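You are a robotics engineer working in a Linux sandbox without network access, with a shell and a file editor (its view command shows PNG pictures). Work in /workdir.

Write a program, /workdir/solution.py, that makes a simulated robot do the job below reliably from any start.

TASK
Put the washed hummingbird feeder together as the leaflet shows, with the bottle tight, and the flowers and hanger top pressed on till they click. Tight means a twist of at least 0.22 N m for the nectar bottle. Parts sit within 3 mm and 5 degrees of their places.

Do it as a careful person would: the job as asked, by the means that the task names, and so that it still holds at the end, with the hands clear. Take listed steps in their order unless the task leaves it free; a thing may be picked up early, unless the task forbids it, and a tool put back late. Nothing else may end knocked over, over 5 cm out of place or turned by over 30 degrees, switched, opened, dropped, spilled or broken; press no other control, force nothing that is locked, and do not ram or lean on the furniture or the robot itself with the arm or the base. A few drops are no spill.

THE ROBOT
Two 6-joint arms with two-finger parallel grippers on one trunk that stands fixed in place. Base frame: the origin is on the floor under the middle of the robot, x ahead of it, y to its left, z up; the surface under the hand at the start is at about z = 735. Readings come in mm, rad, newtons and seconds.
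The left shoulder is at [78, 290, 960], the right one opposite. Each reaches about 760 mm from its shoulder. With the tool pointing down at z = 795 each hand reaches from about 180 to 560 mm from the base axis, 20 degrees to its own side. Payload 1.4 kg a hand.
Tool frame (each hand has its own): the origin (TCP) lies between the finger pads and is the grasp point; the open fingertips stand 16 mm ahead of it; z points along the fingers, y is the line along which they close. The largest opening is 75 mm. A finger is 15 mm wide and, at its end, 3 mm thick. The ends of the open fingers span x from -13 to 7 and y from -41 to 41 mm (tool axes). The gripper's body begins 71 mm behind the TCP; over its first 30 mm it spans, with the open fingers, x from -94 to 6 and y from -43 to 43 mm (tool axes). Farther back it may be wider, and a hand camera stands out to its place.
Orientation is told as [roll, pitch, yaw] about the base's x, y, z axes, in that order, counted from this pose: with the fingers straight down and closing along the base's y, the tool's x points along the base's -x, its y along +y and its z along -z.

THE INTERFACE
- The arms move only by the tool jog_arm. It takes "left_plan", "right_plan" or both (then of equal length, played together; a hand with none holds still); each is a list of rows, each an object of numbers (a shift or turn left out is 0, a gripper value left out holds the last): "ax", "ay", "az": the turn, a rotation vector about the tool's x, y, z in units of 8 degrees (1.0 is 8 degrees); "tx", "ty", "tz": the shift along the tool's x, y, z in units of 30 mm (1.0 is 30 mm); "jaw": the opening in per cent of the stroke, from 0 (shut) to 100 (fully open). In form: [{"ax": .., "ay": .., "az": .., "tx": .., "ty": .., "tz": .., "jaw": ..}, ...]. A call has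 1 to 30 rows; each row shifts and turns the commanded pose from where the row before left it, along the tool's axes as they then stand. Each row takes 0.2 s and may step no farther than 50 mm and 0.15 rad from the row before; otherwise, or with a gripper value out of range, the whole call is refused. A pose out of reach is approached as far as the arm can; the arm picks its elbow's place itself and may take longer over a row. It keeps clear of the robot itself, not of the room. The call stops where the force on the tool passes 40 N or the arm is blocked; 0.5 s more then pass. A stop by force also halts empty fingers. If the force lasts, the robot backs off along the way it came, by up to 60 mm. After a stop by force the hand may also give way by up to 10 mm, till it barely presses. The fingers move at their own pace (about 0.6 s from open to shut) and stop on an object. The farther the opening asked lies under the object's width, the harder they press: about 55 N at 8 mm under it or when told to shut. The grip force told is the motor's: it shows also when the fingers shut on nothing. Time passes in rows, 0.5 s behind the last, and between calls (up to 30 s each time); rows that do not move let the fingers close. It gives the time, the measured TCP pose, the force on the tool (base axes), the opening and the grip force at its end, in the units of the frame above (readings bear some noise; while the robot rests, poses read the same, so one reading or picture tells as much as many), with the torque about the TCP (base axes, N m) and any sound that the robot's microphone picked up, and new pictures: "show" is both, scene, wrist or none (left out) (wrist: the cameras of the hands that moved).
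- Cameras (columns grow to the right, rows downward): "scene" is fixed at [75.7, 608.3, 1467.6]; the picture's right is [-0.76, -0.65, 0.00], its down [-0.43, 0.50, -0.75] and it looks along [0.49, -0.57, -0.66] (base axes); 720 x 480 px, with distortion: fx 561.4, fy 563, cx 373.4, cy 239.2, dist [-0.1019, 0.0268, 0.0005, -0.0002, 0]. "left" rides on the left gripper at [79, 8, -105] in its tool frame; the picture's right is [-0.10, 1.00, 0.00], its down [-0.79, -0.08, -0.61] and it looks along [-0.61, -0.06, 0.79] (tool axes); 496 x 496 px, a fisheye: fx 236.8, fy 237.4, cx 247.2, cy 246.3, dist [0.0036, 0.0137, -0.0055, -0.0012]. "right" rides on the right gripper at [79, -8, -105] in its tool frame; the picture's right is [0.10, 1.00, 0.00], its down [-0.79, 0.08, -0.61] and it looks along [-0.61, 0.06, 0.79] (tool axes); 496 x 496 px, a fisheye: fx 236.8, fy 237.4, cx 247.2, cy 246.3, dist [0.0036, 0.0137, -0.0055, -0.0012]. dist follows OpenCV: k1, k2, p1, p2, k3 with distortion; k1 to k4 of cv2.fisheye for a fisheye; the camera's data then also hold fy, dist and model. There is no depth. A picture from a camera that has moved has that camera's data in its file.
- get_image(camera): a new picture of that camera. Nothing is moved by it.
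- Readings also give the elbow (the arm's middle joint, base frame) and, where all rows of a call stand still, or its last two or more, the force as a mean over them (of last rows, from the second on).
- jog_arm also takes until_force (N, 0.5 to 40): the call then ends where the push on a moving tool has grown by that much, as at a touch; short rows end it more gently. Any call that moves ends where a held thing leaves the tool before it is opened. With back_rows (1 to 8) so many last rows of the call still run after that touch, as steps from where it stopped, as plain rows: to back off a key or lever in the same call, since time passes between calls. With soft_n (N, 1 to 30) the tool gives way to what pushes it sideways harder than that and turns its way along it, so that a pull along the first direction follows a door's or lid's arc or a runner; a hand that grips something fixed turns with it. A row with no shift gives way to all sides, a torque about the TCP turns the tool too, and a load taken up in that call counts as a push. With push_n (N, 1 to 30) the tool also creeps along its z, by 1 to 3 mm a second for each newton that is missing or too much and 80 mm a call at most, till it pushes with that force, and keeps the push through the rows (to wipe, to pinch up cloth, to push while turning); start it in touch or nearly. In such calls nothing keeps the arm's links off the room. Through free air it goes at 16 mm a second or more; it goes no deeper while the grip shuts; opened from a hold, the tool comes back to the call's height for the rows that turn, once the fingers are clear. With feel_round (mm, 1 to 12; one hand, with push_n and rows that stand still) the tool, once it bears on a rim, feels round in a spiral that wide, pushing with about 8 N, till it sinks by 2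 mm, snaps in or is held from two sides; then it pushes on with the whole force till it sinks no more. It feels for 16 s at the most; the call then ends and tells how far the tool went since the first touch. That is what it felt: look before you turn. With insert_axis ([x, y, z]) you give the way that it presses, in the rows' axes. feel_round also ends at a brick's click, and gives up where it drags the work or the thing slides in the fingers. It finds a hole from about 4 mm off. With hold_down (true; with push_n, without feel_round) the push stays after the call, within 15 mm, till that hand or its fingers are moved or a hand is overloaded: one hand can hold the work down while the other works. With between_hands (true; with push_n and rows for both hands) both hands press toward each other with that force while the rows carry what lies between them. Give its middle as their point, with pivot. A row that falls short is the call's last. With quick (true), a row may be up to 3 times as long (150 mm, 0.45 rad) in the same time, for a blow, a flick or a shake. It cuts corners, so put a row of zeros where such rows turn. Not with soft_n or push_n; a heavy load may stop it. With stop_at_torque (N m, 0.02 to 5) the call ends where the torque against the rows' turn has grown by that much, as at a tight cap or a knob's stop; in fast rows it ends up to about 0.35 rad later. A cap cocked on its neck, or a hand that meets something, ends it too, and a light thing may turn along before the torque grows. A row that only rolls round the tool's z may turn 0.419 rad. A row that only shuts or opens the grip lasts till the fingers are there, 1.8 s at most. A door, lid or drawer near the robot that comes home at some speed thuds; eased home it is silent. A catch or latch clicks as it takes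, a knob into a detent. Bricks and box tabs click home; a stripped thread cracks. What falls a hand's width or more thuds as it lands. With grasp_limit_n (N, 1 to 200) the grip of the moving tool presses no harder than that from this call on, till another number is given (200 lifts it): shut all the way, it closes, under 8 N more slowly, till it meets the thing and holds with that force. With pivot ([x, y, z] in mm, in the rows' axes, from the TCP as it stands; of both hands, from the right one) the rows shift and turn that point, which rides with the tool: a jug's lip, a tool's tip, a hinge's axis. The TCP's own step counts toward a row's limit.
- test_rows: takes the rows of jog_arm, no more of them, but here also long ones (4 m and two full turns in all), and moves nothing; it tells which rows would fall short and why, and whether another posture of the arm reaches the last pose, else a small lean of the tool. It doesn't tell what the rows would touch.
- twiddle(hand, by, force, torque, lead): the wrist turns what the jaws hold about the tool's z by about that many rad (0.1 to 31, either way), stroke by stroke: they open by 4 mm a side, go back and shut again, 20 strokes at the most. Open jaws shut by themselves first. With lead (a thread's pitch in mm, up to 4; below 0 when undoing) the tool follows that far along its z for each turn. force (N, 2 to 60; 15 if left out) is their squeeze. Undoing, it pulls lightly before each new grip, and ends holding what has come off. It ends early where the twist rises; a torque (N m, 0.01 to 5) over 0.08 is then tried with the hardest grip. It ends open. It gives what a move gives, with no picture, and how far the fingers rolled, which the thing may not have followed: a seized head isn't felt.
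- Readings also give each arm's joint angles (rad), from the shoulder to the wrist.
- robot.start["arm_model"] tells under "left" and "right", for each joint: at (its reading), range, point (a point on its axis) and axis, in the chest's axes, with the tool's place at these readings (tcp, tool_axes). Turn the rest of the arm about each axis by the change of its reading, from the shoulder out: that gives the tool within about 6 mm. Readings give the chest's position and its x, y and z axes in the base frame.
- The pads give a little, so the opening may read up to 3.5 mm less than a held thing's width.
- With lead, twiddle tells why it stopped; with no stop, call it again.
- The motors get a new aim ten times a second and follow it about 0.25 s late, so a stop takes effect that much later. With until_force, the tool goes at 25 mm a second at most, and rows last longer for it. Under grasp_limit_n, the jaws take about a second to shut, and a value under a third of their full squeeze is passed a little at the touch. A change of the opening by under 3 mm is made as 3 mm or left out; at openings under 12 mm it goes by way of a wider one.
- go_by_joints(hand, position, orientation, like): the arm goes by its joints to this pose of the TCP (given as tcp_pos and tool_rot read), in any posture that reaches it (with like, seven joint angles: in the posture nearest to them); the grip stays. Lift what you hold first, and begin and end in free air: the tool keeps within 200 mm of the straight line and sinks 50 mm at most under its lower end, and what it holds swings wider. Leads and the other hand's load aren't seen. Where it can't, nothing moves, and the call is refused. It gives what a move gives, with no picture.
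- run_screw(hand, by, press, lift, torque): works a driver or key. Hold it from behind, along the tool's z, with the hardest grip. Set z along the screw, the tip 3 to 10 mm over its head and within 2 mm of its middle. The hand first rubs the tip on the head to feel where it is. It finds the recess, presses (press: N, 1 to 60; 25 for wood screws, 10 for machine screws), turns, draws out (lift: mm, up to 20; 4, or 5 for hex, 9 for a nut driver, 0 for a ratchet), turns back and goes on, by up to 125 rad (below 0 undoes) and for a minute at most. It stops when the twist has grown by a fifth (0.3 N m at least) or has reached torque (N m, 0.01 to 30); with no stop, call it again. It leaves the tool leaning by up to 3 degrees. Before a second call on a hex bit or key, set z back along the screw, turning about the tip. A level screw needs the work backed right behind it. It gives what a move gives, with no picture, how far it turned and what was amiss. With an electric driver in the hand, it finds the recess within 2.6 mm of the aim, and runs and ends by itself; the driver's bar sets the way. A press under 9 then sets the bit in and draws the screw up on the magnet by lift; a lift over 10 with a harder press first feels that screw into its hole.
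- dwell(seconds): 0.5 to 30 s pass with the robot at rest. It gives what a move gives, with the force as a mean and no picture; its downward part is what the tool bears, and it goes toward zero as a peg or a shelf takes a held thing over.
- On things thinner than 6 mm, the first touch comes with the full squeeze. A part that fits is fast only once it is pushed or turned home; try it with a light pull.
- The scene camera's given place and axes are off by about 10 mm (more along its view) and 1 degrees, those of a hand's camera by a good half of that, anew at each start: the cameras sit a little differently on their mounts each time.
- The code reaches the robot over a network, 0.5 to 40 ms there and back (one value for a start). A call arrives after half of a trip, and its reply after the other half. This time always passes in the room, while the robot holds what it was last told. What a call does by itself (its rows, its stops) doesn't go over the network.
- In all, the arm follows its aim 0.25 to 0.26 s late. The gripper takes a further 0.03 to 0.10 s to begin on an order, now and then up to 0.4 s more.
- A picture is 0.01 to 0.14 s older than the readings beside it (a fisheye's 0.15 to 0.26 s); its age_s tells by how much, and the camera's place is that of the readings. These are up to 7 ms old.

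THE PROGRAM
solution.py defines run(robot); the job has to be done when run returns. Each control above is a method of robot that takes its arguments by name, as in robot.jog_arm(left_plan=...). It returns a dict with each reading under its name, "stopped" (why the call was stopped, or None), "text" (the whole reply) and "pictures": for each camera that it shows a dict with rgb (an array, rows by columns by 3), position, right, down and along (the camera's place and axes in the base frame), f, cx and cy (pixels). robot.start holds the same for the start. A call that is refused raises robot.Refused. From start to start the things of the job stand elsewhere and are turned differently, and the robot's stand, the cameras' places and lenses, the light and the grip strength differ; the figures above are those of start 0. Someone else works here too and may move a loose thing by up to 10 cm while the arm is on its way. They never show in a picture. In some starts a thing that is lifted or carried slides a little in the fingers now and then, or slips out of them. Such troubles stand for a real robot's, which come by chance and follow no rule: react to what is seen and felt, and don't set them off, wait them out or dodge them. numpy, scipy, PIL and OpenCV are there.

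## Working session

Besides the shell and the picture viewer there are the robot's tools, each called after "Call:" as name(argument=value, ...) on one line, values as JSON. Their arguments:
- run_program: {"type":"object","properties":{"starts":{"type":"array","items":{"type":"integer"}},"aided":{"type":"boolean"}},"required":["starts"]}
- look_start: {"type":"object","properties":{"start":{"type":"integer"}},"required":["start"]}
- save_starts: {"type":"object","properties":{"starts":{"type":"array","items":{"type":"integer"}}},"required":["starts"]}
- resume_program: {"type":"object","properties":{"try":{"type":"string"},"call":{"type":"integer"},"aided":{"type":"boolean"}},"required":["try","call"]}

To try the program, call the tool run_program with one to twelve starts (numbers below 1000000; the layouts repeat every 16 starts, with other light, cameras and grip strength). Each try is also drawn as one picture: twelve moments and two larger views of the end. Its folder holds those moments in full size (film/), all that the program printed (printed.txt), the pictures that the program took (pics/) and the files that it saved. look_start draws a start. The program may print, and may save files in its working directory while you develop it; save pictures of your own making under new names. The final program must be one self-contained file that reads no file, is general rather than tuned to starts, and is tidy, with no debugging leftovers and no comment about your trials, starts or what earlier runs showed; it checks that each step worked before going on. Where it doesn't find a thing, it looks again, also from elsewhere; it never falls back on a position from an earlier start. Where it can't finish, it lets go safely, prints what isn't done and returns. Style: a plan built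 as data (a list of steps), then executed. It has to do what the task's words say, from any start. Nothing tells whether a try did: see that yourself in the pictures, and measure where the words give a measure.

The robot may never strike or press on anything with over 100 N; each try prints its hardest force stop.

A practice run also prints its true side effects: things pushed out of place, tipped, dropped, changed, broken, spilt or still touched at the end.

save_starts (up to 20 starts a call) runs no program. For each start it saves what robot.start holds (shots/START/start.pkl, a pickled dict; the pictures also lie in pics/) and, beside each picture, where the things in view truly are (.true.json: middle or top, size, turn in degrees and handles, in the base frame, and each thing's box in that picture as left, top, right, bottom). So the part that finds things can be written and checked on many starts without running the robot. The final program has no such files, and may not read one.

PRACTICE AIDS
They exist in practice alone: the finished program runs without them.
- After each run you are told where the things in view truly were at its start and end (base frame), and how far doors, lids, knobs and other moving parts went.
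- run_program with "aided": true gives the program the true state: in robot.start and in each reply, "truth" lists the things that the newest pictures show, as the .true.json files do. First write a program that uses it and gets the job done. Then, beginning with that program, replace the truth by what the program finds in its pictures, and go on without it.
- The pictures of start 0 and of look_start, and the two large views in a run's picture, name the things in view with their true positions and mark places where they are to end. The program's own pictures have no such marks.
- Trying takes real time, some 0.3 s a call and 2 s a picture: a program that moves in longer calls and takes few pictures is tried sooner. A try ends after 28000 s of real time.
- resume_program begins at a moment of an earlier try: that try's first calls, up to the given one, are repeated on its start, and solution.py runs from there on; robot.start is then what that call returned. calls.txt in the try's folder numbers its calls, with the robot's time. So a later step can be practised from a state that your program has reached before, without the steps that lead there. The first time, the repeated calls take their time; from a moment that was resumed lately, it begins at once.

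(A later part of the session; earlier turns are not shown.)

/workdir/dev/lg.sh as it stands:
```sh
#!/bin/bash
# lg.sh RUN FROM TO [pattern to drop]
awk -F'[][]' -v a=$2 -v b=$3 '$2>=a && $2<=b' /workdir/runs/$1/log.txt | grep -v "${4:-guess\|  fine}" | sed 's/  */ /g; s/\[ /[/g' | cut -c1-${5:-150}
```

```bash
cd /workdir; cat dev/src/f_plan.py
```

```text
from g_find import *  # dev
# ---------------------------------------------------------------------------
# Choosing grips and ways
# ---------------------------------------------------------------------------

# Where a part can be pinched: the middle, the width, the closing axis (None: any level one),
# how far the fingertips may pass the middle, and the cost of that pinch.
Pinch = namedtuple("Pinch", "middle width axis depths cost")
PINCHES = {
    "dish": [Pinch(42 * Z, 21.8, None, (10, 14), 0), Pinch(47.5 * Z, 21.8, None, (2, 3.5), 4)],
    "perch": [Pinch(8.5 * Z, 15.9, Y, (2, 3.5, 5), 0), Pinch(10.5 * Z, 15.9, X, (1.5, 3), 1.5), Pinch(7.5 * Z, 15, Z, (2, 5), 1),
              Pinch((29.1, 0, 3.4), 37.4, Y, (1.5,), 4), *(Pinch((29.1, y, 3.4), 6.8, X, (1.5,), 5) for y in (12, -12))],
    "cover": [Pinch(17 * Z, 38, None, (1, 2.5, 4), 0)],
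    "flower": [Pinch(14 * Z, 28.3, None, (3, 5, 7), 0), Pinch(3 * Z, 17.4, None, (2, 3.5, 5), 0.5),
               Pinch(-5 * Z, 17.4, None, (8, 9.5, 11), 0.5)],
    "bottle": [Pinch(98 * Z, 55, None, (10, 16), 0), Pinch(72 * Z, 55, None, (10, 16), 0.3)],
    "hanger": [Pinch(4.5 * Z, 55, None, (0, 1, 2.5), 0)],
}
# How a part can be let go on flat ground: axis and angle of its tilt, the tilt that it falls to, the cost.
DROPS = {
    "perch": [(Y, 0, 0, 0), (Y, -20, 0, 1), (Y, 20, 0, 1), (X, -20, 0, 1), (X, 20, 0, 1), (Y, -90, -90, 1), (Y, -110, -90, 2)],
    "cover": [(Y, 0, 0, 0)],
    "flower": [(Y, 0, 0, 0), (Y, 65, 65, 0.5), (Y, 90, 65, 1), (Y, 98, 65, 1.5), (Y, 105, 65, 3)],
    "bottle": [(Y, 0, 0, 1), (Y, 90, 90, 1)],
    "hanger": [(Y, 0, 0, 0), (Y, 30, 0, 1), (Y, 55, 0, 2)],
}
PAD = Solid(np.vstack([box((back, 6), (-50, 50), (z,)) for z, back, _ in FINGER[:4]]))  # what the shutting fingers sweep
Grips = namedtuple("Grips", "poses widths costs")
Leg = namedtuple("Leg", "cost arm pick put width goal")  # tool poses; goal is None where the part is set down on the way
SLACK = 14  # how much wider than a part the fingers open
LIFT = 30.0
REGRIP = 3.0  # the cost of setting a part down on the way
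SITE_RADIUS = 122.0
TURNS = {**FOLD, "dish": 1}  # like positions that are as good as each other


@lru_cache(None)
def grips(kind):
    """Tool poses in the part's frame, but for those that its symmetry repeats.

    A grip costs less the farther the hand may be off before the pads miss their hold or meet a wider piece."""
    shape, rows = SHAPES[kind], []
    for pinch in PINCHES[kind]:
        axes = about(2, rad(np.arange(0, 360 / TURNS[kind], 15))) @ Y if pinch.axis is None else [pinch.axis, -pinch.axis]
        for y, depth in itertools.product(axes, pinch.depths):
            z = -Z if abs(y[2]) < 0.5 else X
            R = np.c_[np.cross(y, z), y, z] @ about(1, rad(np.arange(0, 360, 5)))
            poses = frame(R, pinch.middle - R @ [1 - 0.5 * depth, 0, TIP - depth])
            hand = apply(poses, hand_skin(int(pinch.width) + 5))
            core = pinch.middle + np.outer(np.arange(-20, 20, 0.5), Z)
            core = core[shape.distance(core + y * (pinch.width / 2 - 1.6)) < 0]
            margins = [-PAD.distance(apply(inv(poses), core)).min(1)]
            margins += [s.distance(hand).min(1) for s in shape.solids if abs((s.corners - pinch.middle) @ y).max() > pinch.width / 2 + 3]
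            margin = np.min(margins, axis=0)
            good = (shape.distance(hand).min(1) > 1) & (margin > 1.2)
            good[good] = make_hand(int(pinch.width) + 5).distance(apply(inv(poses[good]), part_skin(kind))).min(1) > 0
            rows += [(T, pinch.width, pinch.cost + 5 / m - 1) for T, m in zip(poses[good], margin[good].clip(max=5))]
    return Grips(*map(np.array, zip(*rows)))


def spins(kind, pose):
    """The poses that look like this one; for a round part, one of them has its y axis level."""
    first = np.arctan2(pose[2, 1], pose[2, 0]) if kind in ROUND else 0
    return pose @ frame(about(2, first + 2 * np.pi * np.arange(TURNS[kind]) / TURNS[kind]))


def strain(arm, poses):
    """What it costs the arm to be near its limits; infinite beyond them."""
    q = inverse(shift(-arm.root - arm.flaws[12:]) @ poses) - arm.flaws[:6]
    free = np.minimum(q - LOWEST, HIGHEST - q).min(-1)
    free[free > 0.05] = arm.leeway(q[free > 0.05])
    cost = 12 * np.maximum(0.3 - free, 0) + 3 * np.maximum(1.0 - q[..., 2], 0) ** 2 + 0.3 * q[..., 4] ** 2 + 0.05 * q[..., 5] ** 2
    return np.where(free > 0.05, cost, np.inf)


def crowding(room):
    """What it costs the hand to have so little room; infinite where it has none."""
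    return np.where(room > 1.2, 0.3 * np.maximum(4 - room, 0) + 0.04 * np.maximum(12 - room, 0), np.inf)


def backed(poses, by=LIFT):
    """Where a hand comes from to reach these poses."""
    return shift(by * unit(Z - poses[..., :3, 2])) @ poses


def rough_effort(arm, kind, poses, ground, hover=None):
    """For each pose of a part on bare ground and each grip, the arm's strain and the hand's height over the ground.

    With hover, the hand comes straight down from that height."""
    options = grips(kind)
    heights = np.einsum("ni,gij->ngj", poses[:, 2], options.poses)
    room = np.zeros(heights.shape[:2])
    for width in np.unique(options.widths):
        points, g = hand_skin(int(width + SLACK)), options.widths == width
        room[:, g] = (heights[:, g, :3] @ points[ConvexHull(points).vertices].T).min(-1) + heights[:, g, 3] - np.reshape(ground, (-1, 1))
    n, g = np.nonzero(room > 1.2)
    tools, cost = poses[n] @ options.poses[g], np.full(room.shape, np.inf)
    cost[n, g] = strain(arm, tools) + 0.3 * strain(arm, backed(tools) if hover is None else shift(Z * hover) @ tools)
    return cost, room


def effort(world, arm, kind, poses, ignore, hover=None):
    """What it costs to have the hand on a part amid everything else, for each of its poses and each grip."""
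    options, cost = grips(kind), rough_effort(arm, kind, poses, TABLE_TOP, hover)[0]
    for back, slack, weight in ((0, SLACK, 1), (0, 3, 0), (12, SLACK, 0)):
        for width in np.unique(options.widths):
            pairs = np.argwhere((cost < np.inf) & (options.widths == width))
            for first in range(0, len(pairs), 200):
                n, g = pairs[first:first + 200].T
                room = world.room(backed(poses[n] @ options.poses[g], back), hand_skin(int(width + slack)), ignore, most=12)
                cost[n, g] += crowding(room if weight else np.where(room > 1.2, 12, 0))
    n, g = np.nonzero(cost < np.inf)
    if len(n):
        cost[n, g] += 2.5 * (world.room(poses[n] @ options.poses[g], GAZE, ignore, most=1) < 0)
    return cost


def elbow_room(world, part, p):
    """How far a part, with its middle over these points, is from the others and from the mat's edge."""
    room = abs(world.off_mat(p)) + 12
    for other in world.parts:
        if other is not part:
            room = np.minimum(room, norm((p - other.middle)[:, :2], axis=1) - other.shape.radius)
    return room - part.shape.radius


def free_spots(world, part):
    """Places to set a part down: between the arms, and near and far for each of them."""
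    p = np.mgrid[300:640:10, -440:441:10, :1].reshape(3, -1).T.astype(float)
    p[:, 2] = world.ground(p)
    room = np.minimum(elbow_room(world, part, p), norm(p - world.site[:3, 3], axis=1) - SITE_RADIUS + 25 - part.shape.radius)
    wishes = [(320, 0), (330, 240), (330, -240), (500, 270), (500, -270)]
    costs = [norm(p[:, :2] - wish, axis=1) + 3 * np.maximum(45 - room, 0) + 1e4 * (room < 15) for wish in wishes]
    return np.unique([p[cost.argmin()] for cost in costs if cost.min() < 1e4], axis=0)


def stops(world, part):
    """Ways to set a part down: its pose when let go, the cost, which rest it comes to, and whether that is the same."""
    kind, rows = part.kind, []
    for spot, (axis, tilt, rest, cost), yaw in itertools.product(free_spots(world, part), DROPS[kind], range(0, 360, 15)):
        for spin in (0, 180) if kind in ROUND and tilt else (0,):
            R = about(2, rad(yaw)) @ rot(axis * rad(tilt)) @ about(2, rad(spin))
            at = np.r_[-(R @ part.shape.middle)[:2], -(part.shape.corners @ R[2]).min()]
            rows.append((frame(R, spot + at), cost, (*spot, rest, yaw * (rest != 0 or kind not in ROUND)), tilt == rest))
    poses, costs, rests, stays = map(np.array, zip(*rows))
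    return poses, costs, np.unique(rests, axis=0, return_inverse=True)[1].ravel(), stays


def slant(kind):
    """What each grip's lean costs in fitting a part: a leaning hand sees its seat badly and is too soft to press."""
    lean = np.degrees(np.arccos(-grips(kind).poses[:, 2, 2].clip(-1, 1)))
    return 0.035 * lean + 0.5 * np.maximum(lean - 27, 0) * (kind not in ("dish", "bottle"))


def plan_leg(world, arms, part, goals=(), hover=LIFT, shake=0.0):
    """The first move on the cheapest way of a part to one of the goals; with no goals, to any free spot.

    shake varies the costs, so that another try takes another grip."""
    kind, options = part.kind, grips(part.kind)
    own = options.costs + shake * np.random.default_rng(int(1000 * shake)).random(len(options.costs))
    sources = spins(kind, part.pose)
    ends = np.array([pose for goal in goals for pose in spins(kind, goal)]).reshape(-1, 4, 4)
    picks = {arm: effort(world, arm, kind, sources, [part]) + own for arm in arms}
    if min(cost.min() for cost in picks.values()) == np.inf:
        return None
    puts = {arm: effort(world, arm, kind, ends, world.carried(part), hover) + slant(kind) for arm in arms}
    exact = {arm: np.ones(len(ends), bool) for arm in arms}

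    def cheapest():
        while True:
            totals = np.array([picks[arm].min(0) + puts[arm].min(0, initial=np.inf) for arm in arms])
            a, g = np.unravel_index(totals.argmin(), totals.shape)
            if totals[a, g] == np.inf:
                return None
            arm = arms[a]
            n = puts[arm][:, g].argmin()
            if exact[arm][n]:
                goal = n // TURNS[kind] if n < len(goals) * TURNS[kind] else None
                source, grip = sources[picks[arm][:, g].argmin()], options.poses[g]
                return Leg(totals[a, g], arm, source @ grip, ends[n] @ grip, options.widths[g], goal)
            puts[arm][n], exact[arm][n] = effort(world, arm, kind, ends[n:n + 1], [part])[0] + costs[n - len(ends)], True

    leg = cheapest()
    if part in world.feeder or (leg and leg.cost < 1.5 * REGRIP):
        return leg
    poses, costs, rests, stays = stops(world, part)
    there = {}
    for arm in arms:
        cost, room = rough_effort(arm, kind, poses, world.ground(poses[:, :3, 3]))
        there[arm] = cost + crowding(room)
    onward = np.full(rests.max() + 1, np.inf)  # the cost from each rest on
    for _ in range(3):
        for arm in arms:
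            finish = np.vstack([puts[arm], there[arm] + (costs + onward[rests])[:, None]]).min(0)
            np.minimum.at(onward, rests[stays], REGRIP + (there[arm][stays] + own + finish).min(1))
    costs = costs + (onward[rests] if len(goals) else 0)
    ends = np.concatenate([ends, poses])
    for arm in arms:
        puts[arm], exact[arm] = np.vstack([puts[arm], there[arm] + costs[:, None]]), np.r_[exact[arm], np.zeros(len(poses), bool)]
    return cheapest()


def drag_way(world, part):
    """Shifts, cell by cell, that take a part a stretch toward a free place within easy reach."""
    cell = 5.0
    p = part.middle + np.mgrid[-50:51, -70:71, :1].reshape(3, -1).T * cell
    p = p[world.ground(p) <= world.ground(part.middle)]
    room = np.minimum(elbow_room(world, part, p), LEAFLET.distance(apply(inv(world.mat), p)) - part.shape.radius)
    far = world.stretch(p)
    toll = 1 + 0.3 * np.maximum(22 - room, 0) + 0.1 * np.maximum(far - 690, 0)
    links = KDTree(p).sparse_distance_matrix(KDTree(p), 2.3 * cell).multiply(toll)
    start = norm(p - part.middle, axis=1).argmin()
    cost, before = dijkstra(links, indices=start, return_predecessors=True)
    cost += 20 * (np.maximum(abs(far - 450) - 150, 0) + np.maximum(32 - room, 0) + np.maximum(25 - norm(p - p[start], axis=1), 0))
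    way = [cost.argmin()]
    while way[0] != start:
        way.insert(0, before[way[0]])
    way = p[way] - p[start]
    return way[np.cumprod(norm(way, axis=1) < 80) > 0]


def hook(part, way):
    """Where a fingertip catches a part to drag it: amid what is highest on it, or behind that if it lies on its side."""
    p = apply(part.pose, part.shape.corners)
    top = p[p[:, 2] > p[:, 2].max() - 0.08 * part.shape.radius]
    behind = 0.4 * min(part.shape.radius, 25) * unit(way[:3].sum(0)) * (45 < part.tilt < 135)
    return np.r_[(top.min(0) + top.max(0))[:2] / 2, p[:, 2].max()] - behind


def plan_drag(world, part, way):
    """The arm, its pose with a corner of the shut fingertips at the part's hook, and the loose parts in its way or sight."""
    tips = box((-4.3, 6), (-2.5, 2.5), (TIP,))
    azimuth, lean, roll = rad(np.array(np.meshgrid(range(-20, 21, 10), np.arange(35, 63, 2.5), (-65, -55, -45, 45, 55, 65))).reshape(3, -1))
    others = [other for other in world.loose() if other is not part and norm(other.middle - part.middle) < 300]
    points, found = np.vstack([hand_skin(0), GAZE]), []
    for arm in world.arms:
        R = upright(azimuth + np.arctan2(*(part.middle - arm.root)[1::-1]), lean, roll)
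        p = apply(frame(R), tips)
        poses = frame(R, hook(part, way) - p[np.arange(len(p)), p[..., 2].argmin(1)])
        along = [shift(move - 4 * Z) @ poses for move in way[[0, len(way) // 2, -1]]]
        cost = strain(arm, shift(Z * 25) @ poses) + 3 * lean + 6 * abs(roll) + world.shake * world.rng.random(len(poses))
        cost += sum(strain(arm, T) + crowding(world.room(T, hand_skin(0), world.loose())) for T in along)
        for k in np.argsort(cost)[:60]:
            swept = np.vstack([apply(T[k], points) for T in along])
            blocking = [other for other in others if other.shape.distance(apply(inv(other.pose), swept)).min() < 4]
            found.append((cost[k] + 8 * len(blocking), arm, poses[k], blocking))
    cost, arm, pose, blocking = min(found, key=lambda option: option[0])
    log("drag", part.kind, part.middle, arm.name, cost, way[-1], angle(pose[:3, 2], -Z), pose[:3, 0], arm.joints(pose).round(2).tolist(), [b.kind for b in blocking])  # dev
    if cost == np.inf:
        raise Mishap(f"the {part.kind} is out of reach")
    return arm, pose, blocking


def resting_place(world, arm):
    """The best pose in which to set the held part down, with the grip as it is."""
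    part = arm.held
    if part in world.feeder:
        poses = world.site @ frame(about(2, rad(np.arange(0, 360, 15)))) @ inv(world.dish.pose) @ part.pose
        costs = np.zeros(len(poses))
    else:
        poses, costs = stops(world, part)[:2]
        poses, costs = np.concatenate([spins(part.kind, pose) for pose in poses]), np.repeat(costs, TURNS[part.kind])
    tools, points = poses @ inv(arm.in_hand), hand_skin(round(arm.width + SLACK))
    lowest = (tools[:, 2, :3] @ points[ConvexHull(points).vertices].T).min(1) + tools[:, 2, 3]
    drops = np.maximum(world.ground(poses[:, :3, 3]) + 2 - lowest, 0)  # where the hand meets the ground first
    tools = shift(drops[:, None] * Z) @ tools
    costs = costs + drops + strain(arm, tools) + strain(arm, shift(Z * 20) @ tools)
    for k in np.argsort(costs)[:3000]:
        if costs[k] < np.inf and world.room(tools[k:k + 1], points, world.carried(part))[0] > 1:
            return shift(drops[k] * Z) @ poses[k]
    raise Mishap(f"there is no place for the {part.kind}")


def raised(arm, q, rise, pull):
    """Joint angles for the hand higher up and nearer to the shoulder; where they are out of reach, the shoulder alone lifts it."""
    T = arm.tool(q)
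    straight = arm.joints(shift(Z * rise + pull * unit((arm.root - T[:3, 3]) * [1, 1, 0])) @ T)
    for p in (straight, q - np.eye(6)[1] * rise / 400):
        if rise > 0 and arm.leeway(p) > min(arm.leeway(q), 0.03) and p[2] > min(q[2], EASY_ELBOW) - 0.05:
            return p
    return q


def route(world, arm, goal):
    """Joint angles that take the hand, and what it holds, to the goal clear of everything."""
    ends, points, carried = np.array([arm.q, arm.joints(goal)]), hand_skin(round(arm.width)), []
    if arm.held:
        carried = world.carried(arm.held)
        points = np.vstack([points, *(apply(arm.in_hand @ inv(arm.held.pose) @ part.pose, part_skin(part.kind)) for part in carried)])
    tools = arm.tool(ends)
    rooms = world.room(tools, points, carried)
    lead = (tools[:, 2, 3] - tools[:, 2, 3].min()) * (rooms > 24)  # an end that is high and free needs less of a rise
    best, most = None, -np.inf
    for rise, pull in ((0, 0), (30, 0), (30, 20), (70, 10), (70, 50), (130, 30), (130, 90), (190, 120)):
        first, last = (raised(arm, q, rise - ahead, pull) for q, ahead in zip(ends, lead))
        legs = ((ends[0], first, 18), (first, last, 30), (last, ends[1], 18))
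        path = np.vstack([sweep(a, b, pace) for a, b, pace in legs if pace == 30 or (a != b).any()])
        checked = np.vstack([(np.vstack([arm.q, path[:-1]]) + path) / 2, path])
        poses = arm.tool(checked)
        need = np.min([room + 0.25 * norm(gap(T, poses) * [1, 1, 1, 100, 100, 100], axis=1) for room, T in zip(rooms, tools)], 0) - 3
        room = world.room(poses, points, carried)
        spare = (room - np.minimum(need, 22)).min()
        if spare > most and (room > np.minimum(need - 6, 6)).all() and arm.leeway(checked).min() > min(arm.leeway(ends[0]), 0) - 0.03:
            best, most = path, spare
        if most > 0:
            break
    if best is None:
        raise Mishap("there is no clear way")
    return best


def home(arm):
    return frame(DOWN, (240, 450 * arm.side, 975))


def is_home(arm):
    return norm(gap(arm.pose, home(arm))[:3]) < 40


def go(world, arm, goal):
    """Takes the hand to the goal, with the other one out of the way."""
    for each in sorted(world.arms, key=lambda each: each is arm):
        if each.adrift and world.room(each.pose[None], hand_skin(round(each.width)), [each.held])[0] > 10:
            each.anchor()
        if each is arm or not is_home(each):
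            each.travel(route(world, each, goal if each is arm else home(each)))
```

```bash
cd /workdir; dev/lg.sh 055_start73 505 530; echo; dev/lg.sh 055_start68 100 124; echo; dev/lg.sh 055_start68 690 708
```

```text
[505] feeder 0.46 1226 [0.5 1.2 -0.7 -0.1 -0.3 -0.2]
[505] follow flower 0.77 0.79 102 [0. 0. -0. -0. 0. 0.5]
[505] enter 10 1 [0.3 0.2 1.7 0.2 0.6 0. ] [-0.1 0.8 2.9]
[506] press [-0.5 0.8 5.6] [431.1 -16.1 805.1]
[507] press [-0.8 -1.1 6.1] [430.8 -16. 804.6]
[508] press [0.8 0.5 10.6] [431.4 -16.7 804. ]
[509] press [-0.3 0.1 14.3] [431.3 -16.9 803.2]
[510] t=1096.2 right n=2 {} p=[430.6 -16.4 801.7] F=[-3.0, -0.3, 14.1] M=[-0.09, -0.09, -0.02] w=27.2 stop=None {'heard': 'snap'}
[510] press [-3. -0.3 14.1] [430.6 -16.4 801.7]
[514] feeder 0.47 1482 [0.2 0.6 0.3 0.1 -0. -0.1]
[514] follow flower 0.72 0.72 116 [0.4 0.5 0.3 1. -0.9 0.7]
[514] seated ('flower', 3) [0.4 0.5 0.3 1. -0.9 -0. ]
[514] ==== STEP click the six flowers onto the cover t 1100.90 cpu 258 wall 1264
[514] leg flower [711.3 -222.1 755.1] 0.46 right 6.20 None [324.9 231.2 757.8] 45.45 45.00
[517] by edges flower 0.00 0 [0. 0. 0. 0. 0. 0.] -inf
[517] MISHAP the flower is hidden
[517] ==== STEP click the six flowers onto the cover t 1114.10 cpu 263 wall 1286
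[517] leg flower [711.3 -222.1 755.1] 0.46 right 6.30 None [324.9 231.2 757.8] 45.45 45.00
[520] by edges flower 0.00 0 [0. 0. 0. 0. 0. 0.] -inf
[520] MISHAP the flower is hidden
[520] ==== STEP click the six flowers onto the cover t 1122.20 cpu 270 wall 1304
[520] leg flower [711.3 -222.1 755.1] 0.46 right 6.47 None [324.9 231.2 757.8] 45.45 45.00
[523] by edges flower 0.00 0 [0. 0. 0. 0. 0. 0.] -inf
[523] MISHAP the flower is hidden
[523] ==== STEP click the six flowers onto the cover t 1131.70 cpu 275 wall 1314
[523] leg flower [420.7 -396.3 743.2] 0.35 right 0.54 2 [430.1 32.2 803.9] 4.66 4.74
[526] seen flower [417. -398.3 746.3] 0.97 0.57 was -inf
[526] found [-2.7 -2.1 0.3 -0.5 -0.5 -0. ]
[526] raw [-1.2 0.2 2.7]
[529] follow flower 0.67 0.68 117 [-0. -0. 0. -0.7 -1.4 0.5]
[529] at [-0.5 -0.2 -0.4 -0.6 -1.5 -0.1]
[530] width 28.10 28.30

[103] seen flower [501.3 -220.9 757.5] 2.37 0.40 was -inf
[103] ==== STEP set the dish ready t 269.40 cpu 118 wall 498
[103] leg perch [398.5 -36. 751.2] 18.31 right 2.91 None [487.1 -391.9 760.3] 18.31 0.00
[106] seen perch [398.6 -36.8 749.9] 21.18 0.44 was -inf
[106] found [0.3 -1.5 -2.1 2.9 0.1 0.8]
[106] raw [0. 0. 0.]
[113] follow perch 0.72 0.72 207 [-0.4 0.2 -0.1 0.4 -0.4 0.1]
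[113] at [-1.5 0.6 -5.7 0.2 -0.3 0.2]
[115] follow perch 0.70 0.70 207 [-0.4 0.3 -0.1 -0. -0.5 -0.2]
[115] at [-1.8 0.5 -5.5 0.1 -0.9 0.1]
[116] follow perch 0.72 0.72 207 [-0.1 0. -0. -0. 0.4 0.2]
[116] at [-1.7 0.5 -5.5 0.1 -0.5 0.3]
[116] MISHAP the fingers do not get to the perch
[116] ==== STEP set the dish ready t 288.80 cpu 122 wall 521
[119] leg perch [397.7 -36.4 749.8] 21.50 right 3.53 None [484.6 -391.3 760.1] 23.46 10.00
[122] seen perch [393.4 -30.4 748.6] 23.52 0.45 was -inf
[122] found [-8.7 9.6 -0.6 -13.3 -21.7 -1.4]
[122] MISHAP the perch lies otherwise than it seemed to
[122] ==== STEP set the dish ready t 297.30 cpu 124 wall 529
[122] leg perch [394.2 -29.9 747.5] 23.52 right 0.96 None [304.5 -9.6 757.7] 22.21 5.00

[692] feeder 0.52 1885 [0.5 0.4 0.9 0.3 -0.2 -0.2]
[692] follow flower 0.62 0.63 121 [0.1 -0. 0. 0.8 -0.4 -0.2]
[692] seated ('flower', 1) [0.1 -0. 0. 0.8 -0.4 -0. ]
[692] ==== STEP click the six flowers onto the cover t 1445.80 cpu 317 wall 1554
[692] drag flower [750.7 -189. 743.4] right 16.08 [15. -70. 0.] 52.50 [-0.2 -0.8 -0.6] [0.19, 1.27, 0.95, -0.04, -0.12, -0.83] ['bottle']
[692] leg bottle [694.6 -117.4 775.7] 90.90 right 3.21 None [293.1 -244. 769.6] 31.18 10.00
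[695] seen bottle [704.1 -114.4 773.5] 89.92 0.30 was -inf
[695] found [8.4 3.4 -0.5 1. 0.1 0.7]
[695] raw [1. -0.6 -1.6]
[705] follow bottle 0.49 0.54 194 [4.4 3.7 0.8 -0.9 -5.1 -1.2]
[705] at [8.2 3.4 -0.2 -1.4 -0.9 -1.3]
[706] follow bottle 0.48 0.55 193 [0.1 0.1 -0.2 0.2 -1.4 0.1]
[706] at [8.2 3.5 -0.2 -1.3 -0.8 -1.3]
[707] follow bottle 0.47 0.55 195 [0.1 -0.1 -0. -0.3 5.3 -0. ]
[707] at [8.2 3.4 -0.1 -1.2 -0.8 -1.2]
[707] MISHAP the fingers do not get to the bottle
[707] ==== STEP click the six flowers onto the cover t 1472.30 cpu 323 wall 1578
```

```bash
cd /workdir; cat dev/src/g_find.py
```

```text
from e_world import *  # dev
# ---------------------------------------------------------------------------
# Finding the mat and the coloured parts
# ---------------------------------------------------------------------------

# How many there are, their colour, the tilts at which they rest on flat ground, the most they lean, and their marks:
# the middle of a piece that shows as a patch of colour, and how thick that may be from its middle to its edge.
Looks = namedtuple("Looks", "count colour rests leans marks")
LOOKS = {
    "perch": Looks(6, GREEN, (0,), 180, {7.5: (4, 13)}),
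    "flower": Looks(6, YELLOW, (0, 65, 180), 180, {11: (4, 18)}),
    "cover": Looks(1, RED, (0,), 35, {7: (18, 90)}),
    "hanger": Looks(1, RED, (0,), 125, {8: (8, 33)}),
    "bottle": Looks(1, RED, (0, 90), 105, {7.5: (5, 30), 128: (2.5, 9)}),
}
SIGHT = 430.0  # parts farther from the camera than this are not judged


def tints(view):
    """The pixels of each plastic's colour.

    Yellow in the shade has nearly the hue of the wood, but is stronger; green on wood has a yellow fringe."""
    h, s, v = cv2.split(view.hsv)
    green = (75 < h) & (h < 175) & (s > 0.17) & (v > 0.06)
    yellow = (25 < h) & (h < 68) & (s > 0.2) & (v > 0.2) & ((h + 18 * s - 4 * v > 45) | (h > 42) & (v > 0.8))
    return {GREEN: green, YELLOW: yellow & ~grown(green, 3), RED: ((h - 335) % 360 < 37) & (s > 0.16) & (v > 0.25)}


def grown(mask, by):
    return cv2.dilate(mask.astype(np.uint8), np.ones((2 * by + 1,) * 2, np.uint8)) > 0


def find_mat(views, dish):
    """The rectangle that holds most grey and least wood in the views, seen from above."""
    step, cells = 3.0, np.arange(-200, 201)
    points = apply(shift(dish[:3, 3]), np.stack(np.meshgrid(cells * step, cells * step, [0], indexing="ij"), -1).reshape(-1, 3))
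    votes = np.zeros((2, len(points)))
    for view in views:
        h, s, v = view.sample(view.hsv, view.project(points).reshape(len(cells), -1, 2)).reshape(-1, 3).T
        weight = view.sees(points) / norm(points - view.pose[:3, 3], axis=1) ** 6
        votes += weight * np.array([(s < 0.25) & (v > 0.3), (s > 0.25) & (abs(h - 30) < 10)])
    grey = ((votes[0] - votes[1]) / (votes.sum(0) + 700.0 ** -6)).reshape(len(cells), -1)
    found = []
    for yaw in np.arange(-15, 15.1, 0.25):
        level = cv2.warpAffine(grey, cv2.getRotationMatrix2D((200, 200), -yaw, 1), grey.shape)
        held = cv2.blur(level, tuple(int(n) for n in MAT_HALF[::-1] // step * 2 + 1))
        at = cells[list(np.unravel_index(held.argmax(), held.shape))] * step
        found.append((held.max(), shift(dish[:3, 3]) @ turn(Z * rad(yaw)) @ shift(*at, 0)))
    return max(found, key=lambda pair: pair[0])[1]


def screen(view, world, *sought):
    """Lets everything known, but for the parts sought, stand in the way of the view."""
    view.screens[1:] = [(LEAFLET, world.mat, 0)] + [(p.shape, p.pose, 0.5) for p in world.parts if p not in sought]


def paint(view, shape, pose, margin=0):
    """The pixels that a shape's opaque solids cover."""
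    mask = np.zeros(view.rgb.shape[:2], np.uint8)
    for solid, colour in zip(shape.solids, shape.colours):
        if colour != CLEAR:
            outline = cv2.convexHull(np.rint(view.project(apply(pose, solid.corners)) * 8).astype(np.int32))
            cv2.fillConvexPoly(mask, outline, 1, shift=3)
    return grown(mask, margin)


@lru_cache(None)
def grains(kind):
    """Points that fill a part's coloured surface, and the size of a cell that they fill."""
    shape = SHAPES[kind]
    cell = shape.radius / 11
    p = shape.middle + np.mgrid[-15:16, -15:16, -15:16].reshape(3, -1).T * cell * 0.75
    depth = np.min([s.distance(p) for s, colour in zip(shape.solids, shape.colours) if colour != CLEAR], axis=0)
    return p[(depth < -0.1 * cell) & (depth > -cell)], cell


def veiled(eyes, p):
    """Which points of the bottle each eye sees through its milky body."""
    t = (np.array([40, 75, 112])[:, None, None] - p[:, 2]) / (eyes[..., 2] - p[:, 2] + 1e-9)
    return ((t > 0) & (norm(p[:, :2] + t[..., None] * (eyes - p)[..., :2], axis=-1) < 28)).any(0)


def overlap(view, gain, kind, poses, place):
    """For each pose of a part near the place, the sum of gain under its silhouette, and the silhouette's area."""
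    points, cell = grains(kind)
    pitch = cell * view.focal[0] / norm(place - view.pose[:3, 3])
    corner, size = view.project(place) - 32 * pitch, 64
    coarse = view.sample(cv2.GaussianBlur(gain, (0, 0), 0.3 * pitch), corner + pitch * np.mgrid[:size, :size].transpose(2, 1, 0))
    cells = np.clip(np.rint((view.project(apply(poses, points)) - corner) / pitch), 0, size - 1).astype(int) @ (1, size)
    covered = np.zeros((len(poses), size * size), np.float32)
    np.put_along_axis(covered, cells, 1, 1)
    if kind == "bottle":  # what lies behind its body cannot speak against it, and the small pin tells much
        plain = ~veiled(apply(inv(poses), view.pose[None, :3, 3]), points)
        np.put_along_axis(covered, cells * (~plain & (coarse.ravel()[cells] < 0)), 0, 1)
        pin = (cv2.dilate(coarse, None) + coarse).ravel()[cells[:, points[:, 2] > 120]].mean(1)
        return (covered @ coarse.ravel() + 7 * pin) * pitch ** 2, (covered.sum(1) + 14) * pitch ** 2
    return covered @ coarse.ravel() * pitch ** 2, covered.sum(1) * pitch ** 2


@lru_cache(None)
def families(kind):
    """Sets of orientations: whether they rest flat, how many of unlike axis are worth a try, and the orientations."""
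    looks, spin = LOOKS[kind], about(2, rad(np.arange(0, 360, 5)))
    sets = [(True, 3 if 0 < tilt < 180 else 1, spin @ about(0, rad(tilt))) for tilt in looks.rests]
    propped = spin[::6, None] @ about(0, rad(min(22, looks.leans / 3))) @ spin[::12 if kind in ROUND else 3]
    others = Rotation.random(400, 0).as_matrix()
    others = others[np.degrees(np.arccos(others[:, 2, 2])) < looks.leans]
    return sets + [(False, 2, propped.reshape(-1, 3, 3))] * (kind != "bottle") + [(False, 4, others)] * (kind != "cover")


def guesses(view, world, gain, kind, mark, pixel):
    """(pose, whether it rests flat) for the ways in which a part whose mark shows at the pixel fills the gain."""
    rng, shape = np.random.default_rng(0), SHAPES[kind]
    ground = world.ground(view.on_level([pixel], MAT_TOP + 8)[0])
    for rests, count, R in families(kind):
        T = frame(R, view.on_level([pixel], ground - apply(frame(R), shape.corners - mark * Z)[..., 2:].min(1)))
        scores = overlap(view, gain, kind, T @ shift(-mark * Z), T[0, :3, 3])[0]
        scores[LEAFLET.distance(apply(inv(world.mat) @ T @ shift(-mark * Z), shape.corners[::5])).min(1) < -12] = -np.inf
        for _ in range(count):
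            if scores.max() == -np.inf:
                break
            best = T[scores.argmax()]
            scores[R[:, :, 2] @ best[:3, 2] > np.cos(rad(25 if count == 2 else 45))] = -np.inf
            for deg in (10, 5, 2.5):
                moves = rng.normal(size=(40, 6)) * np.r_[[deg * min(shape.radius / 50, 1.2)] * 2, 0, [rad(deg) * (not rests)] * 2, rad(deg)]
                moves[0] = 0
                near = frame(rot(moves[:, 3:]) @ best[:3, :3], best[:3, 3] + moves[:, :3])
                best = near[overlap(view, gain, kind, near @ shift(-mark * Z), best[:3, 3])[0].argmax()]
            yield best @ shift(-mark * Z), rests


def oddness(kind, pose):
    """How much it speaks against a pose that it is far from those in which the part rests."""
    off = min(abs(angle(pose[:3, 2], Z) - tilt) for tilt in LOOKS[kind].rests)
    return np.interp(off, (2, 6, 30, 60, 100, 130), (0, 0.1, 0.15, 0.4, 0.4, 0.6))


def identify(view, world, kind, mark, pixel, gain, known=None):
    """The part of this kind that best explains the colour at a pixel, or None."""
    shape, eye = SHAPES[kind], view.pose[:3, 3]
    place = view.on_level([pixel], MAT_TOP + 8)[0]

    def judge(pose, rests, tries):
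        cov = spread((3, 3, 6), 0, swing(Z, unit(apply(pose, shape.middle) - eye))) + spread(0, (0, 0, 20 * (kind in ROUND)), pose)
        fit = best_fit([view], shape, pose, cov + spread(0, (0.7, 0.7, 5) if rests else 250 / (shape.radius + 10)), tries)
        total, area = overlap(view, gain, kind, fit.pose[None], apply(fit.pose, shape.middle))
        return fit, (fit.score - 0.25) * fit.count, total[0], area[0], rests

    def ranked(found):
        edges, colour = (max(1, *(f[k] for f in found)) for k in (1, 2))
        return sorted(found, key=lambda f: oddness(kind, f[0].pose) - f[1] / edges - f[0].score - 1.5 * f[2] / colour)

    found = [judge(*guess, 1) for guess in guesses(view, world, gain, kind, mark, pixel)]
    found += [judge(known.pose, known.tilt < 2, 4)] if known else []
    if not found:
        return None
    found = ranked(found)
    again = [(f[0].pose, f[4]) for f in found[:3]]
    if angle(found[0][0].pose[:3, 2], Z) > 110:  # seen along its hole, it looks much the same either way up
        again.append((found[0][0].pose @ shift(mark * Z) @ turn(X * np.pi) @ shift(-mark * Z), False))
    found = ranked(found + [judge(*guess, 4) for guess in again])
    fit, _, total, area, _ = found[0]
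    S["found"] = found  # dev
    log("    guess", kind, place, [(round(angle(f[0].pose[:3, 2], Z)), int(100 * f[0].score), round(f[1]), round(f[2])) for f in found[:6]], total / area, fit.count)  # dev
    if fit.score > 0.35 and total > 0.1 * area:
        doubt = norm(place - eye) / 600 + oddness(kind, fit.pose) / 3 + 0.5 * np.mean(~view.sees(apply(fit.pose, shape.corners)))
        return Part(kind, fit.pose, fit.score + 0.2 * min(total / area, 1) - doubt)


def bedded(world, part, eye):
    """The part's pose, slid along the line of sight until it rests on what is under it."""
    slides = np.arange(-14, 14.1, 0.5)
    poses = shift(slides[:, None] * unit(part.middle - eye)) @ part.pose
    room = world.room(poses, part_skin(part.kind), [part], most=8)
    return poses[np.argmin(abs(room) + 0.05 * abs(slides))]


def take_stock(world, view, held=None, recheck=()):
    """Brings the loose parts in the view up to date: forgets those that are gone, adds those that are new."""
    eye = view.pose[:3, 3]
    pixels = np.indices(view.rgb.shape[:2]).transpose(1, 2, 0)[..., ::-1]
    blocked = paint(view, *view.screens[0][:2], 3) | ~view.inside(pixels)
    masks = tints(view)
    for part in world.loose():
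        screen(view, world, part)
        distance = norm(part.middle - eye)
        if part not in (held, *recheck) and distance < SIGHT and view.sees(apply(part.pose, grains(part.kind)[0])).mean() > 0.7:
            near = grown(masks[LOOKS[part.kind].colour], int(1500 / distance))
            if near[paint(view, part.shape, part.pose) & ~blocked].mean() < (0.1 if part.kind == "bottle" else 0.4):
                log("  gone", part.kind, part.middle)  # dev
                world.forget(part)
    for colour, mask in masks.items():
        kinds = [kind for kind, looks in LOOKS.items() if looks.colour == colour]
        free = cv2.morphologyEx(mask.astype(np.uint8), cv2.MORPH_CLOSE, np.ones((3, 3), np.uint8))
        free = cv2.drawContours(free, cv2.findContours(free, cv2.RETR_EXTERNAL, cv2.CHAIN_APPROX_NONE)[0], -1, 1, -1) > 0
        unknown = blocked.copy()
        for part in world.parts:
            if part not in recheck and part.kind in kinds and (eye - part.middle) @ view.pose[:3, 2] < 0:
                unknown |= paint(view, part.shape, part.pose, 5)
        free &= ~unknown & (mask | ~masks[GREEN])
        if not free.any():
            continue
        # A patch is worth a closer look only where a part on the table could show.
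        places = view.on_level(pixels[free], MAT_TOP + 25 * (colour == RED))
        screen(view, world, *world.loose())
        likely = free.copy()
        likely[free] = (abs(apply(inv(world.mat), places)[:, :2] + (40, 0)) < (330, 560)).all(1) & (norm(places - eye, axis=1) < SIGHT)
        likely[likely] = view.sees(places[likely[free]])
        others = np.any([m for c, m in masks.items() if c != colour], axis=0)
        for _ in range(10):
            depth = cv2.distanceTransform(free.astype(np.uint8), cv2.DIST_L2, 5) * likely
            pixel = np.unravel_index(cv2.GaussianBlur(depth, (0, 0), 1.5).argmax(), depth.shape)[::-1]
            thick = depth[pixel[::-1]]
            if thick < 2.8:
                break
            place = view.on_level([pixel], MAT_TOP + 12)
            gain = np.where(free, 1, np.where(unknown | others, -0.1, -1)).astype(np.float32)
            size = thick * norm(place - eye) / view.focal[0]
            screen(view, world, *recheck)
            parts = []
            for kind in kinds:
                known = [p for p in recheck if p.kind == kind and norm(np.cross(p.middle - eye, unit(place - eye))) < p.shape.radius + 15]
                parts += [identify(view, world, kind, mark, pixel, gain, *known[:1])
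                          for mark, (least, most) in LOOKS[kind].marks.items() if least < size < most]
            if part := max(filter(None, parts), key=lambda p: p.merit, default=None):
                unknown |= paint(view, part.shape, part.pose, 3)
                note(world, part, eye)
            free &= ~unknown
            likely &= norm(pixels - pixel, axis=-1) > 1.5 * thick + 2


def note(world, seen, eye):
    """Files a sighting under the part that it must be; the better sighting counts."""
    same = sorted(world.loose(seen.kind), key=lambda p: norm(p.middle - seen.middle))
    if same and norm(same[0].middle - seen.middle) < 0.9 * seen.shape.radius:
        part = same[0]
    elif sum(p.kind == seen.kind for p in world.parts) < LOOKS[seen.kind].count:
        part = Part(seen.kind, seen.pose, -np.inf)
        world.parts.append(part)
    elif same:
        part = min(same, key=lambda p: p.merit)
    else:
        return
    log("  seen", seen.kind, seen.middle, seen.tilt, seen.merit, "was", part.merit)  # dev
    if seen.merit > part.merit:
        part.pose, part.seen, part.merit = seen.pose, seen.pose, seen.merit
        part.pose = bedded(world, part, eye)
```

```bash
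cd /workdir; dev/lg.sh 055_start80 60 100; echo; dev/lg.sh 055_start78 95 110; echo; dev/lg.sh 055_start82 140 156; echo;  dev/lg.sh 055_start82 1155 1175
```

```text
[68] seen perch [350.1 -68.2 746.6] 0.31 0.08 was -inf
[68] seen flower [396.7 -255.4 738.3] 3.61 0.26 was -inf
[68] seen flower [476. -285.6 757.7] 1.97 0.06 was -inf
[68] seen flower [500.8 -389.4 742.4] 0.26 0.19 was -inf
[68] seen flower [521.1 -332.1 753.6] 2.30 -0.15 was -inf
[68] seen bottle [614.9 -269.8 777. ] 89.89 -0.53 was -inf
[68] seen flower [499.3 -388.9 744.7] 0.52 0.55 was 0.19
[68] seen flower [517.4 -332.3 757. ] 0.80 0.41 was -0.15
[68] seen flower [477.2 -286. 759.8] 1.70 0.40 was 0.06
[68] seen flower [606. -390.2 739.4] 3.21 0.36 was -inf
[68] seen flower [513.8 -199.8 758.1] 0.14 0.18 was -inf
[68] seen hanger [602.6 -268.5 768. ] 0.51 0.47 was -inf
[68] seen bottle [657.1 -194. 811.6] 1.55 0.06 was -0.53
[68] seen perch [572.8 124.6 759.6] 1.11 0.02 was -inf
[68] seen flower [513.6 -196.6 759.3] 0.70 0.42 was 0.18
[68] seen hanger [601.5 -267.8 769.6] 0.62 0.46 was 0.47
[68] seen bottle [657.2 -195.5 812.7] 1.06 0.18 was 0.06
[68] seen bottle [633.1 181.3 772. ] 112.80 -0.10 was 0.18
[68] seen perch [352.7 -63.1 746.4] 0.71 0.37 was 0.08
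[68] seen flower [395.1 -259.6 742.4] 3.07 0.34 was 0.26
[68] seen flower [479.5 -285. 755.8] 1.97 0.07 was 0.40
[68] seen flower [517. -197.7 756.1] 0.72 0.06 was 0.42
[68] seen flower [516.8 -331.2 758.1] 1.77 -0.02 was 0.41
[68] seen flower [500.5 -390.2 743.2] 0.80 0.13 was 0.55
[68] seen hanger [603. -268.8 768.7] 0.30 0.25 was 0.47
[68] seen perch [361.4 260.3 744.1] 0.49 0.33 was -inf
[68] seen perch [422.5 272.7 761.7] 1.69 0.19 was -inf
[68] seen perch [489.9 378.7 750.6] 19.32 0.13 was -inf
[68] seen bottle [528.3 253.2 803.9] 52.30 -0.39 was 0.18
[68] seen perch [514.1 311. 754.7] 2.20 0.32 was -inf
[68] seen perch [494.8 380.4 746.3] 19.99 0.42 was 0.13
[68] seen perch [571.9 136.8 755.4] 0.81 0.05 was 0.02
[68] seen cover [634.4 242.2 757.2] 1.26 0.35 was -inf
[68] seen perch [574.1 132.6 757.1] 0.89 0.30 was 0.05
[68] seen cover [637.1 240. 758.7] 0.73 0.35 was 0.35
[68] seen bottle [654.7 -195. 812.1] 0.73 -0.06 was 0.18
[68] seen perch [427.2 266.8 761.3] 1.39 0.16 was 0.19
[68] seen perch [363.6 258.4 747.7] 0.42 0.32 was 0.33
[68] seen perch [512.1 306.3 760. ] 1.23 -0.06 was 0.32
[68] seen perch [349.3 -57.7 750.9] 1.39 0.08 was 0.37
[68] seen perch [492.3 374.4 752.8] 21.08 -0.06 was 0.42
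[68] seen cover [635.2 237.9 760.2] 0.53 0.11 was 0.35
[68] mat [568.4 -6.9 747. ] 0.00 []
[68] ==== STEP set the dish ready t 175.70 cpu 111 wall 450
[68] leg dish [613.4 -3.9 773.2] 0.00 right 1.37 5 [469.6 19.8 791.6] 35.00 35.00
[72] feeder 0.65 592 [-1.2 1.1 0.5 0.1 0.5 -0.1]
[72] found [-0.8 1. 0.5 0.1 0.5 -0.1]
[72] raw [-42.2 2.8 -0.5]
[76] feeder 0.59 541 [-0.3 0.7 -0.1 0.1 -0.1 0.1]
[76] at [-0. 0.8 0. -0. -0.3 0.3]
[77] width 22.00 21.80
[78] width 21.30 21.80
[80] t=229.3 right n=19 {} p=[588.7 6.2 851.1] F=[-0.5, 0.1, 0.5] M=[-0.03, 0.03, -0.02] w=0.0 stop=stopped in row 6 (right hand): the held thing left
[80] MISHAP the right arm stopped (stopped in row 6 (right hand): the held thing left the tool; the commanded pose is now the measured one)
[80] ==== STEP set the dish ready t 229.30 cpu 123 wall 502
[82] leg dish [595.6 11.9 773.6] 0.37 right 1.39 5 [468.9 21.4 791.6] 34.79 35.00
[86] feeder 0.58 689 [12.6 -11.8 0.3 -0.1 0.1 3.6]
[86] found [12.9 -12. 0.3 -0.1 0.1 3.6]
[86] MISHAP the dish lies otherwise than it seemed to
[86] ==== STEP set the dish ready t 238.00 cpu 130 wall 517
[86] leg dish [608.3 0.2 773.9] 0.44 right 1.52 5 [468.7 21.3 791. ] 39.62 40.00
[89] feeder 0.59 662 [1. -2.1 -0.3 0.1 0. -0.1]
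[89] found [1. -2.1 -0.3 0.1 0. -0.1]
[89] raw [-39.1 1.9 -0.3]
[97] feeder 0.50 608 [-0.3 0.5 0.8 0.3 -0.1 0.1]
[97] at [0.9 1.3 4.1 0.5 -0.4 0.2]

[99] seen flower [491.7 -307.9 744. ] 1.11 0.59 was -inf
[99] ==== STEP set the dish ready t 254.30 cpu 106 wall 448
[99] leg dish [619.4 97.9 773.2] 0.00 left 0.89 0 [489.4 16.7 788.3] 25.00 25.00
[103] feeder 0.59 368 [-97.1 -5.9 1. -0.7 0.4 -0.1]
[103] found [-96.8 -5.3 1. -0.7 0.4 -0.1]
[103] MISHAP the dish lies otherwise than it seemed to
[103] ==== STEP set the dish ready t 280.20 cpu 124 wall 507
[103] leg dish [522.5 92.3 774.2] 0.83 left 0.38 3 [497.8 18.9 791. ] 0.83 0.00
[106] feeder 0.70 595 [-0. -1.2 -0.1 0.5 -0.2 -0.1]
[106] found [-0.2 -1.6 -0.2 0.5 -0.2 -0.1]
[106] raw [47.7 -90.9 -0.9]

[140] sighting 0.53 737 [0.7 -1.5 1. -0. 0.2 -0.3] 314
[142] sighting 0.52 731 [0.5 0.8 -0.3 -0.3 0.1 -0.2] 321
[145] sighting 0.51 710 [0.3 -1.8 0.2 -0. -0.1 -0.1] 353
[147] sighting 0.45 763 [0.1 0.5 0.4 -0.1 -0.4 -0.2] 340
[149] sighting 0.63 731 [-1.3 1. -0.7 0.4 -0.1 0.3] 278
[151] sighting 0.66 619 [0.5 1.4 2. 0. 0.5 0.2] 226
[154] sighting 0.08 708 [-6. -0.2 -11.8 3.2 -3.6 0.4] 224
[154] flaws right 7 [] [0.5 0.7 0.5 0.8 0.7 0.5] [1.3 -0.8 -0. -4.1 -1.3 -2.4] [-7.2 -24.9 2.3] [-0.8 2.4 0. 0. 0. 0.1]
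[154] MISHAP the right hand's sightings of the dish do not agree
[154] ==== STEP know where the feeder stands t 403.90 cpu 141 wall 596

[1161] follow hanger 0.51 0.64 187 [2.5 -1.2 -0.6 0.7 0.5 0.4]
[1161] at [5.2 -2. 1.7 0.5 0. 0.2]
[1166] follow hanger 0.55 0.62 187 [0.4 -0.4 0.7 0.7 1.4 -0.9]
[1166] at [0.4 -1.2 2.8 0.7 0.8 0.6]
[1171] follow hanger 0.41 0.64 186 [5.1 -1.3 -1. -1.1 -1.9 0.5]
[1171] at [5.8 -0.3 0.4 -1.2 -1.3 -0.6]
[1171] MISHAP the fingers do not get to the hanger
[1171] ==== STEP click the hanger top onto the bottle t 2037.60 cpu 355 wall 2007
[1173] leg hanger [656.1 -341.5 763.3] 22.36 right 7.52 None [487.3 -253.4 779.2] 32.13 20.00
```

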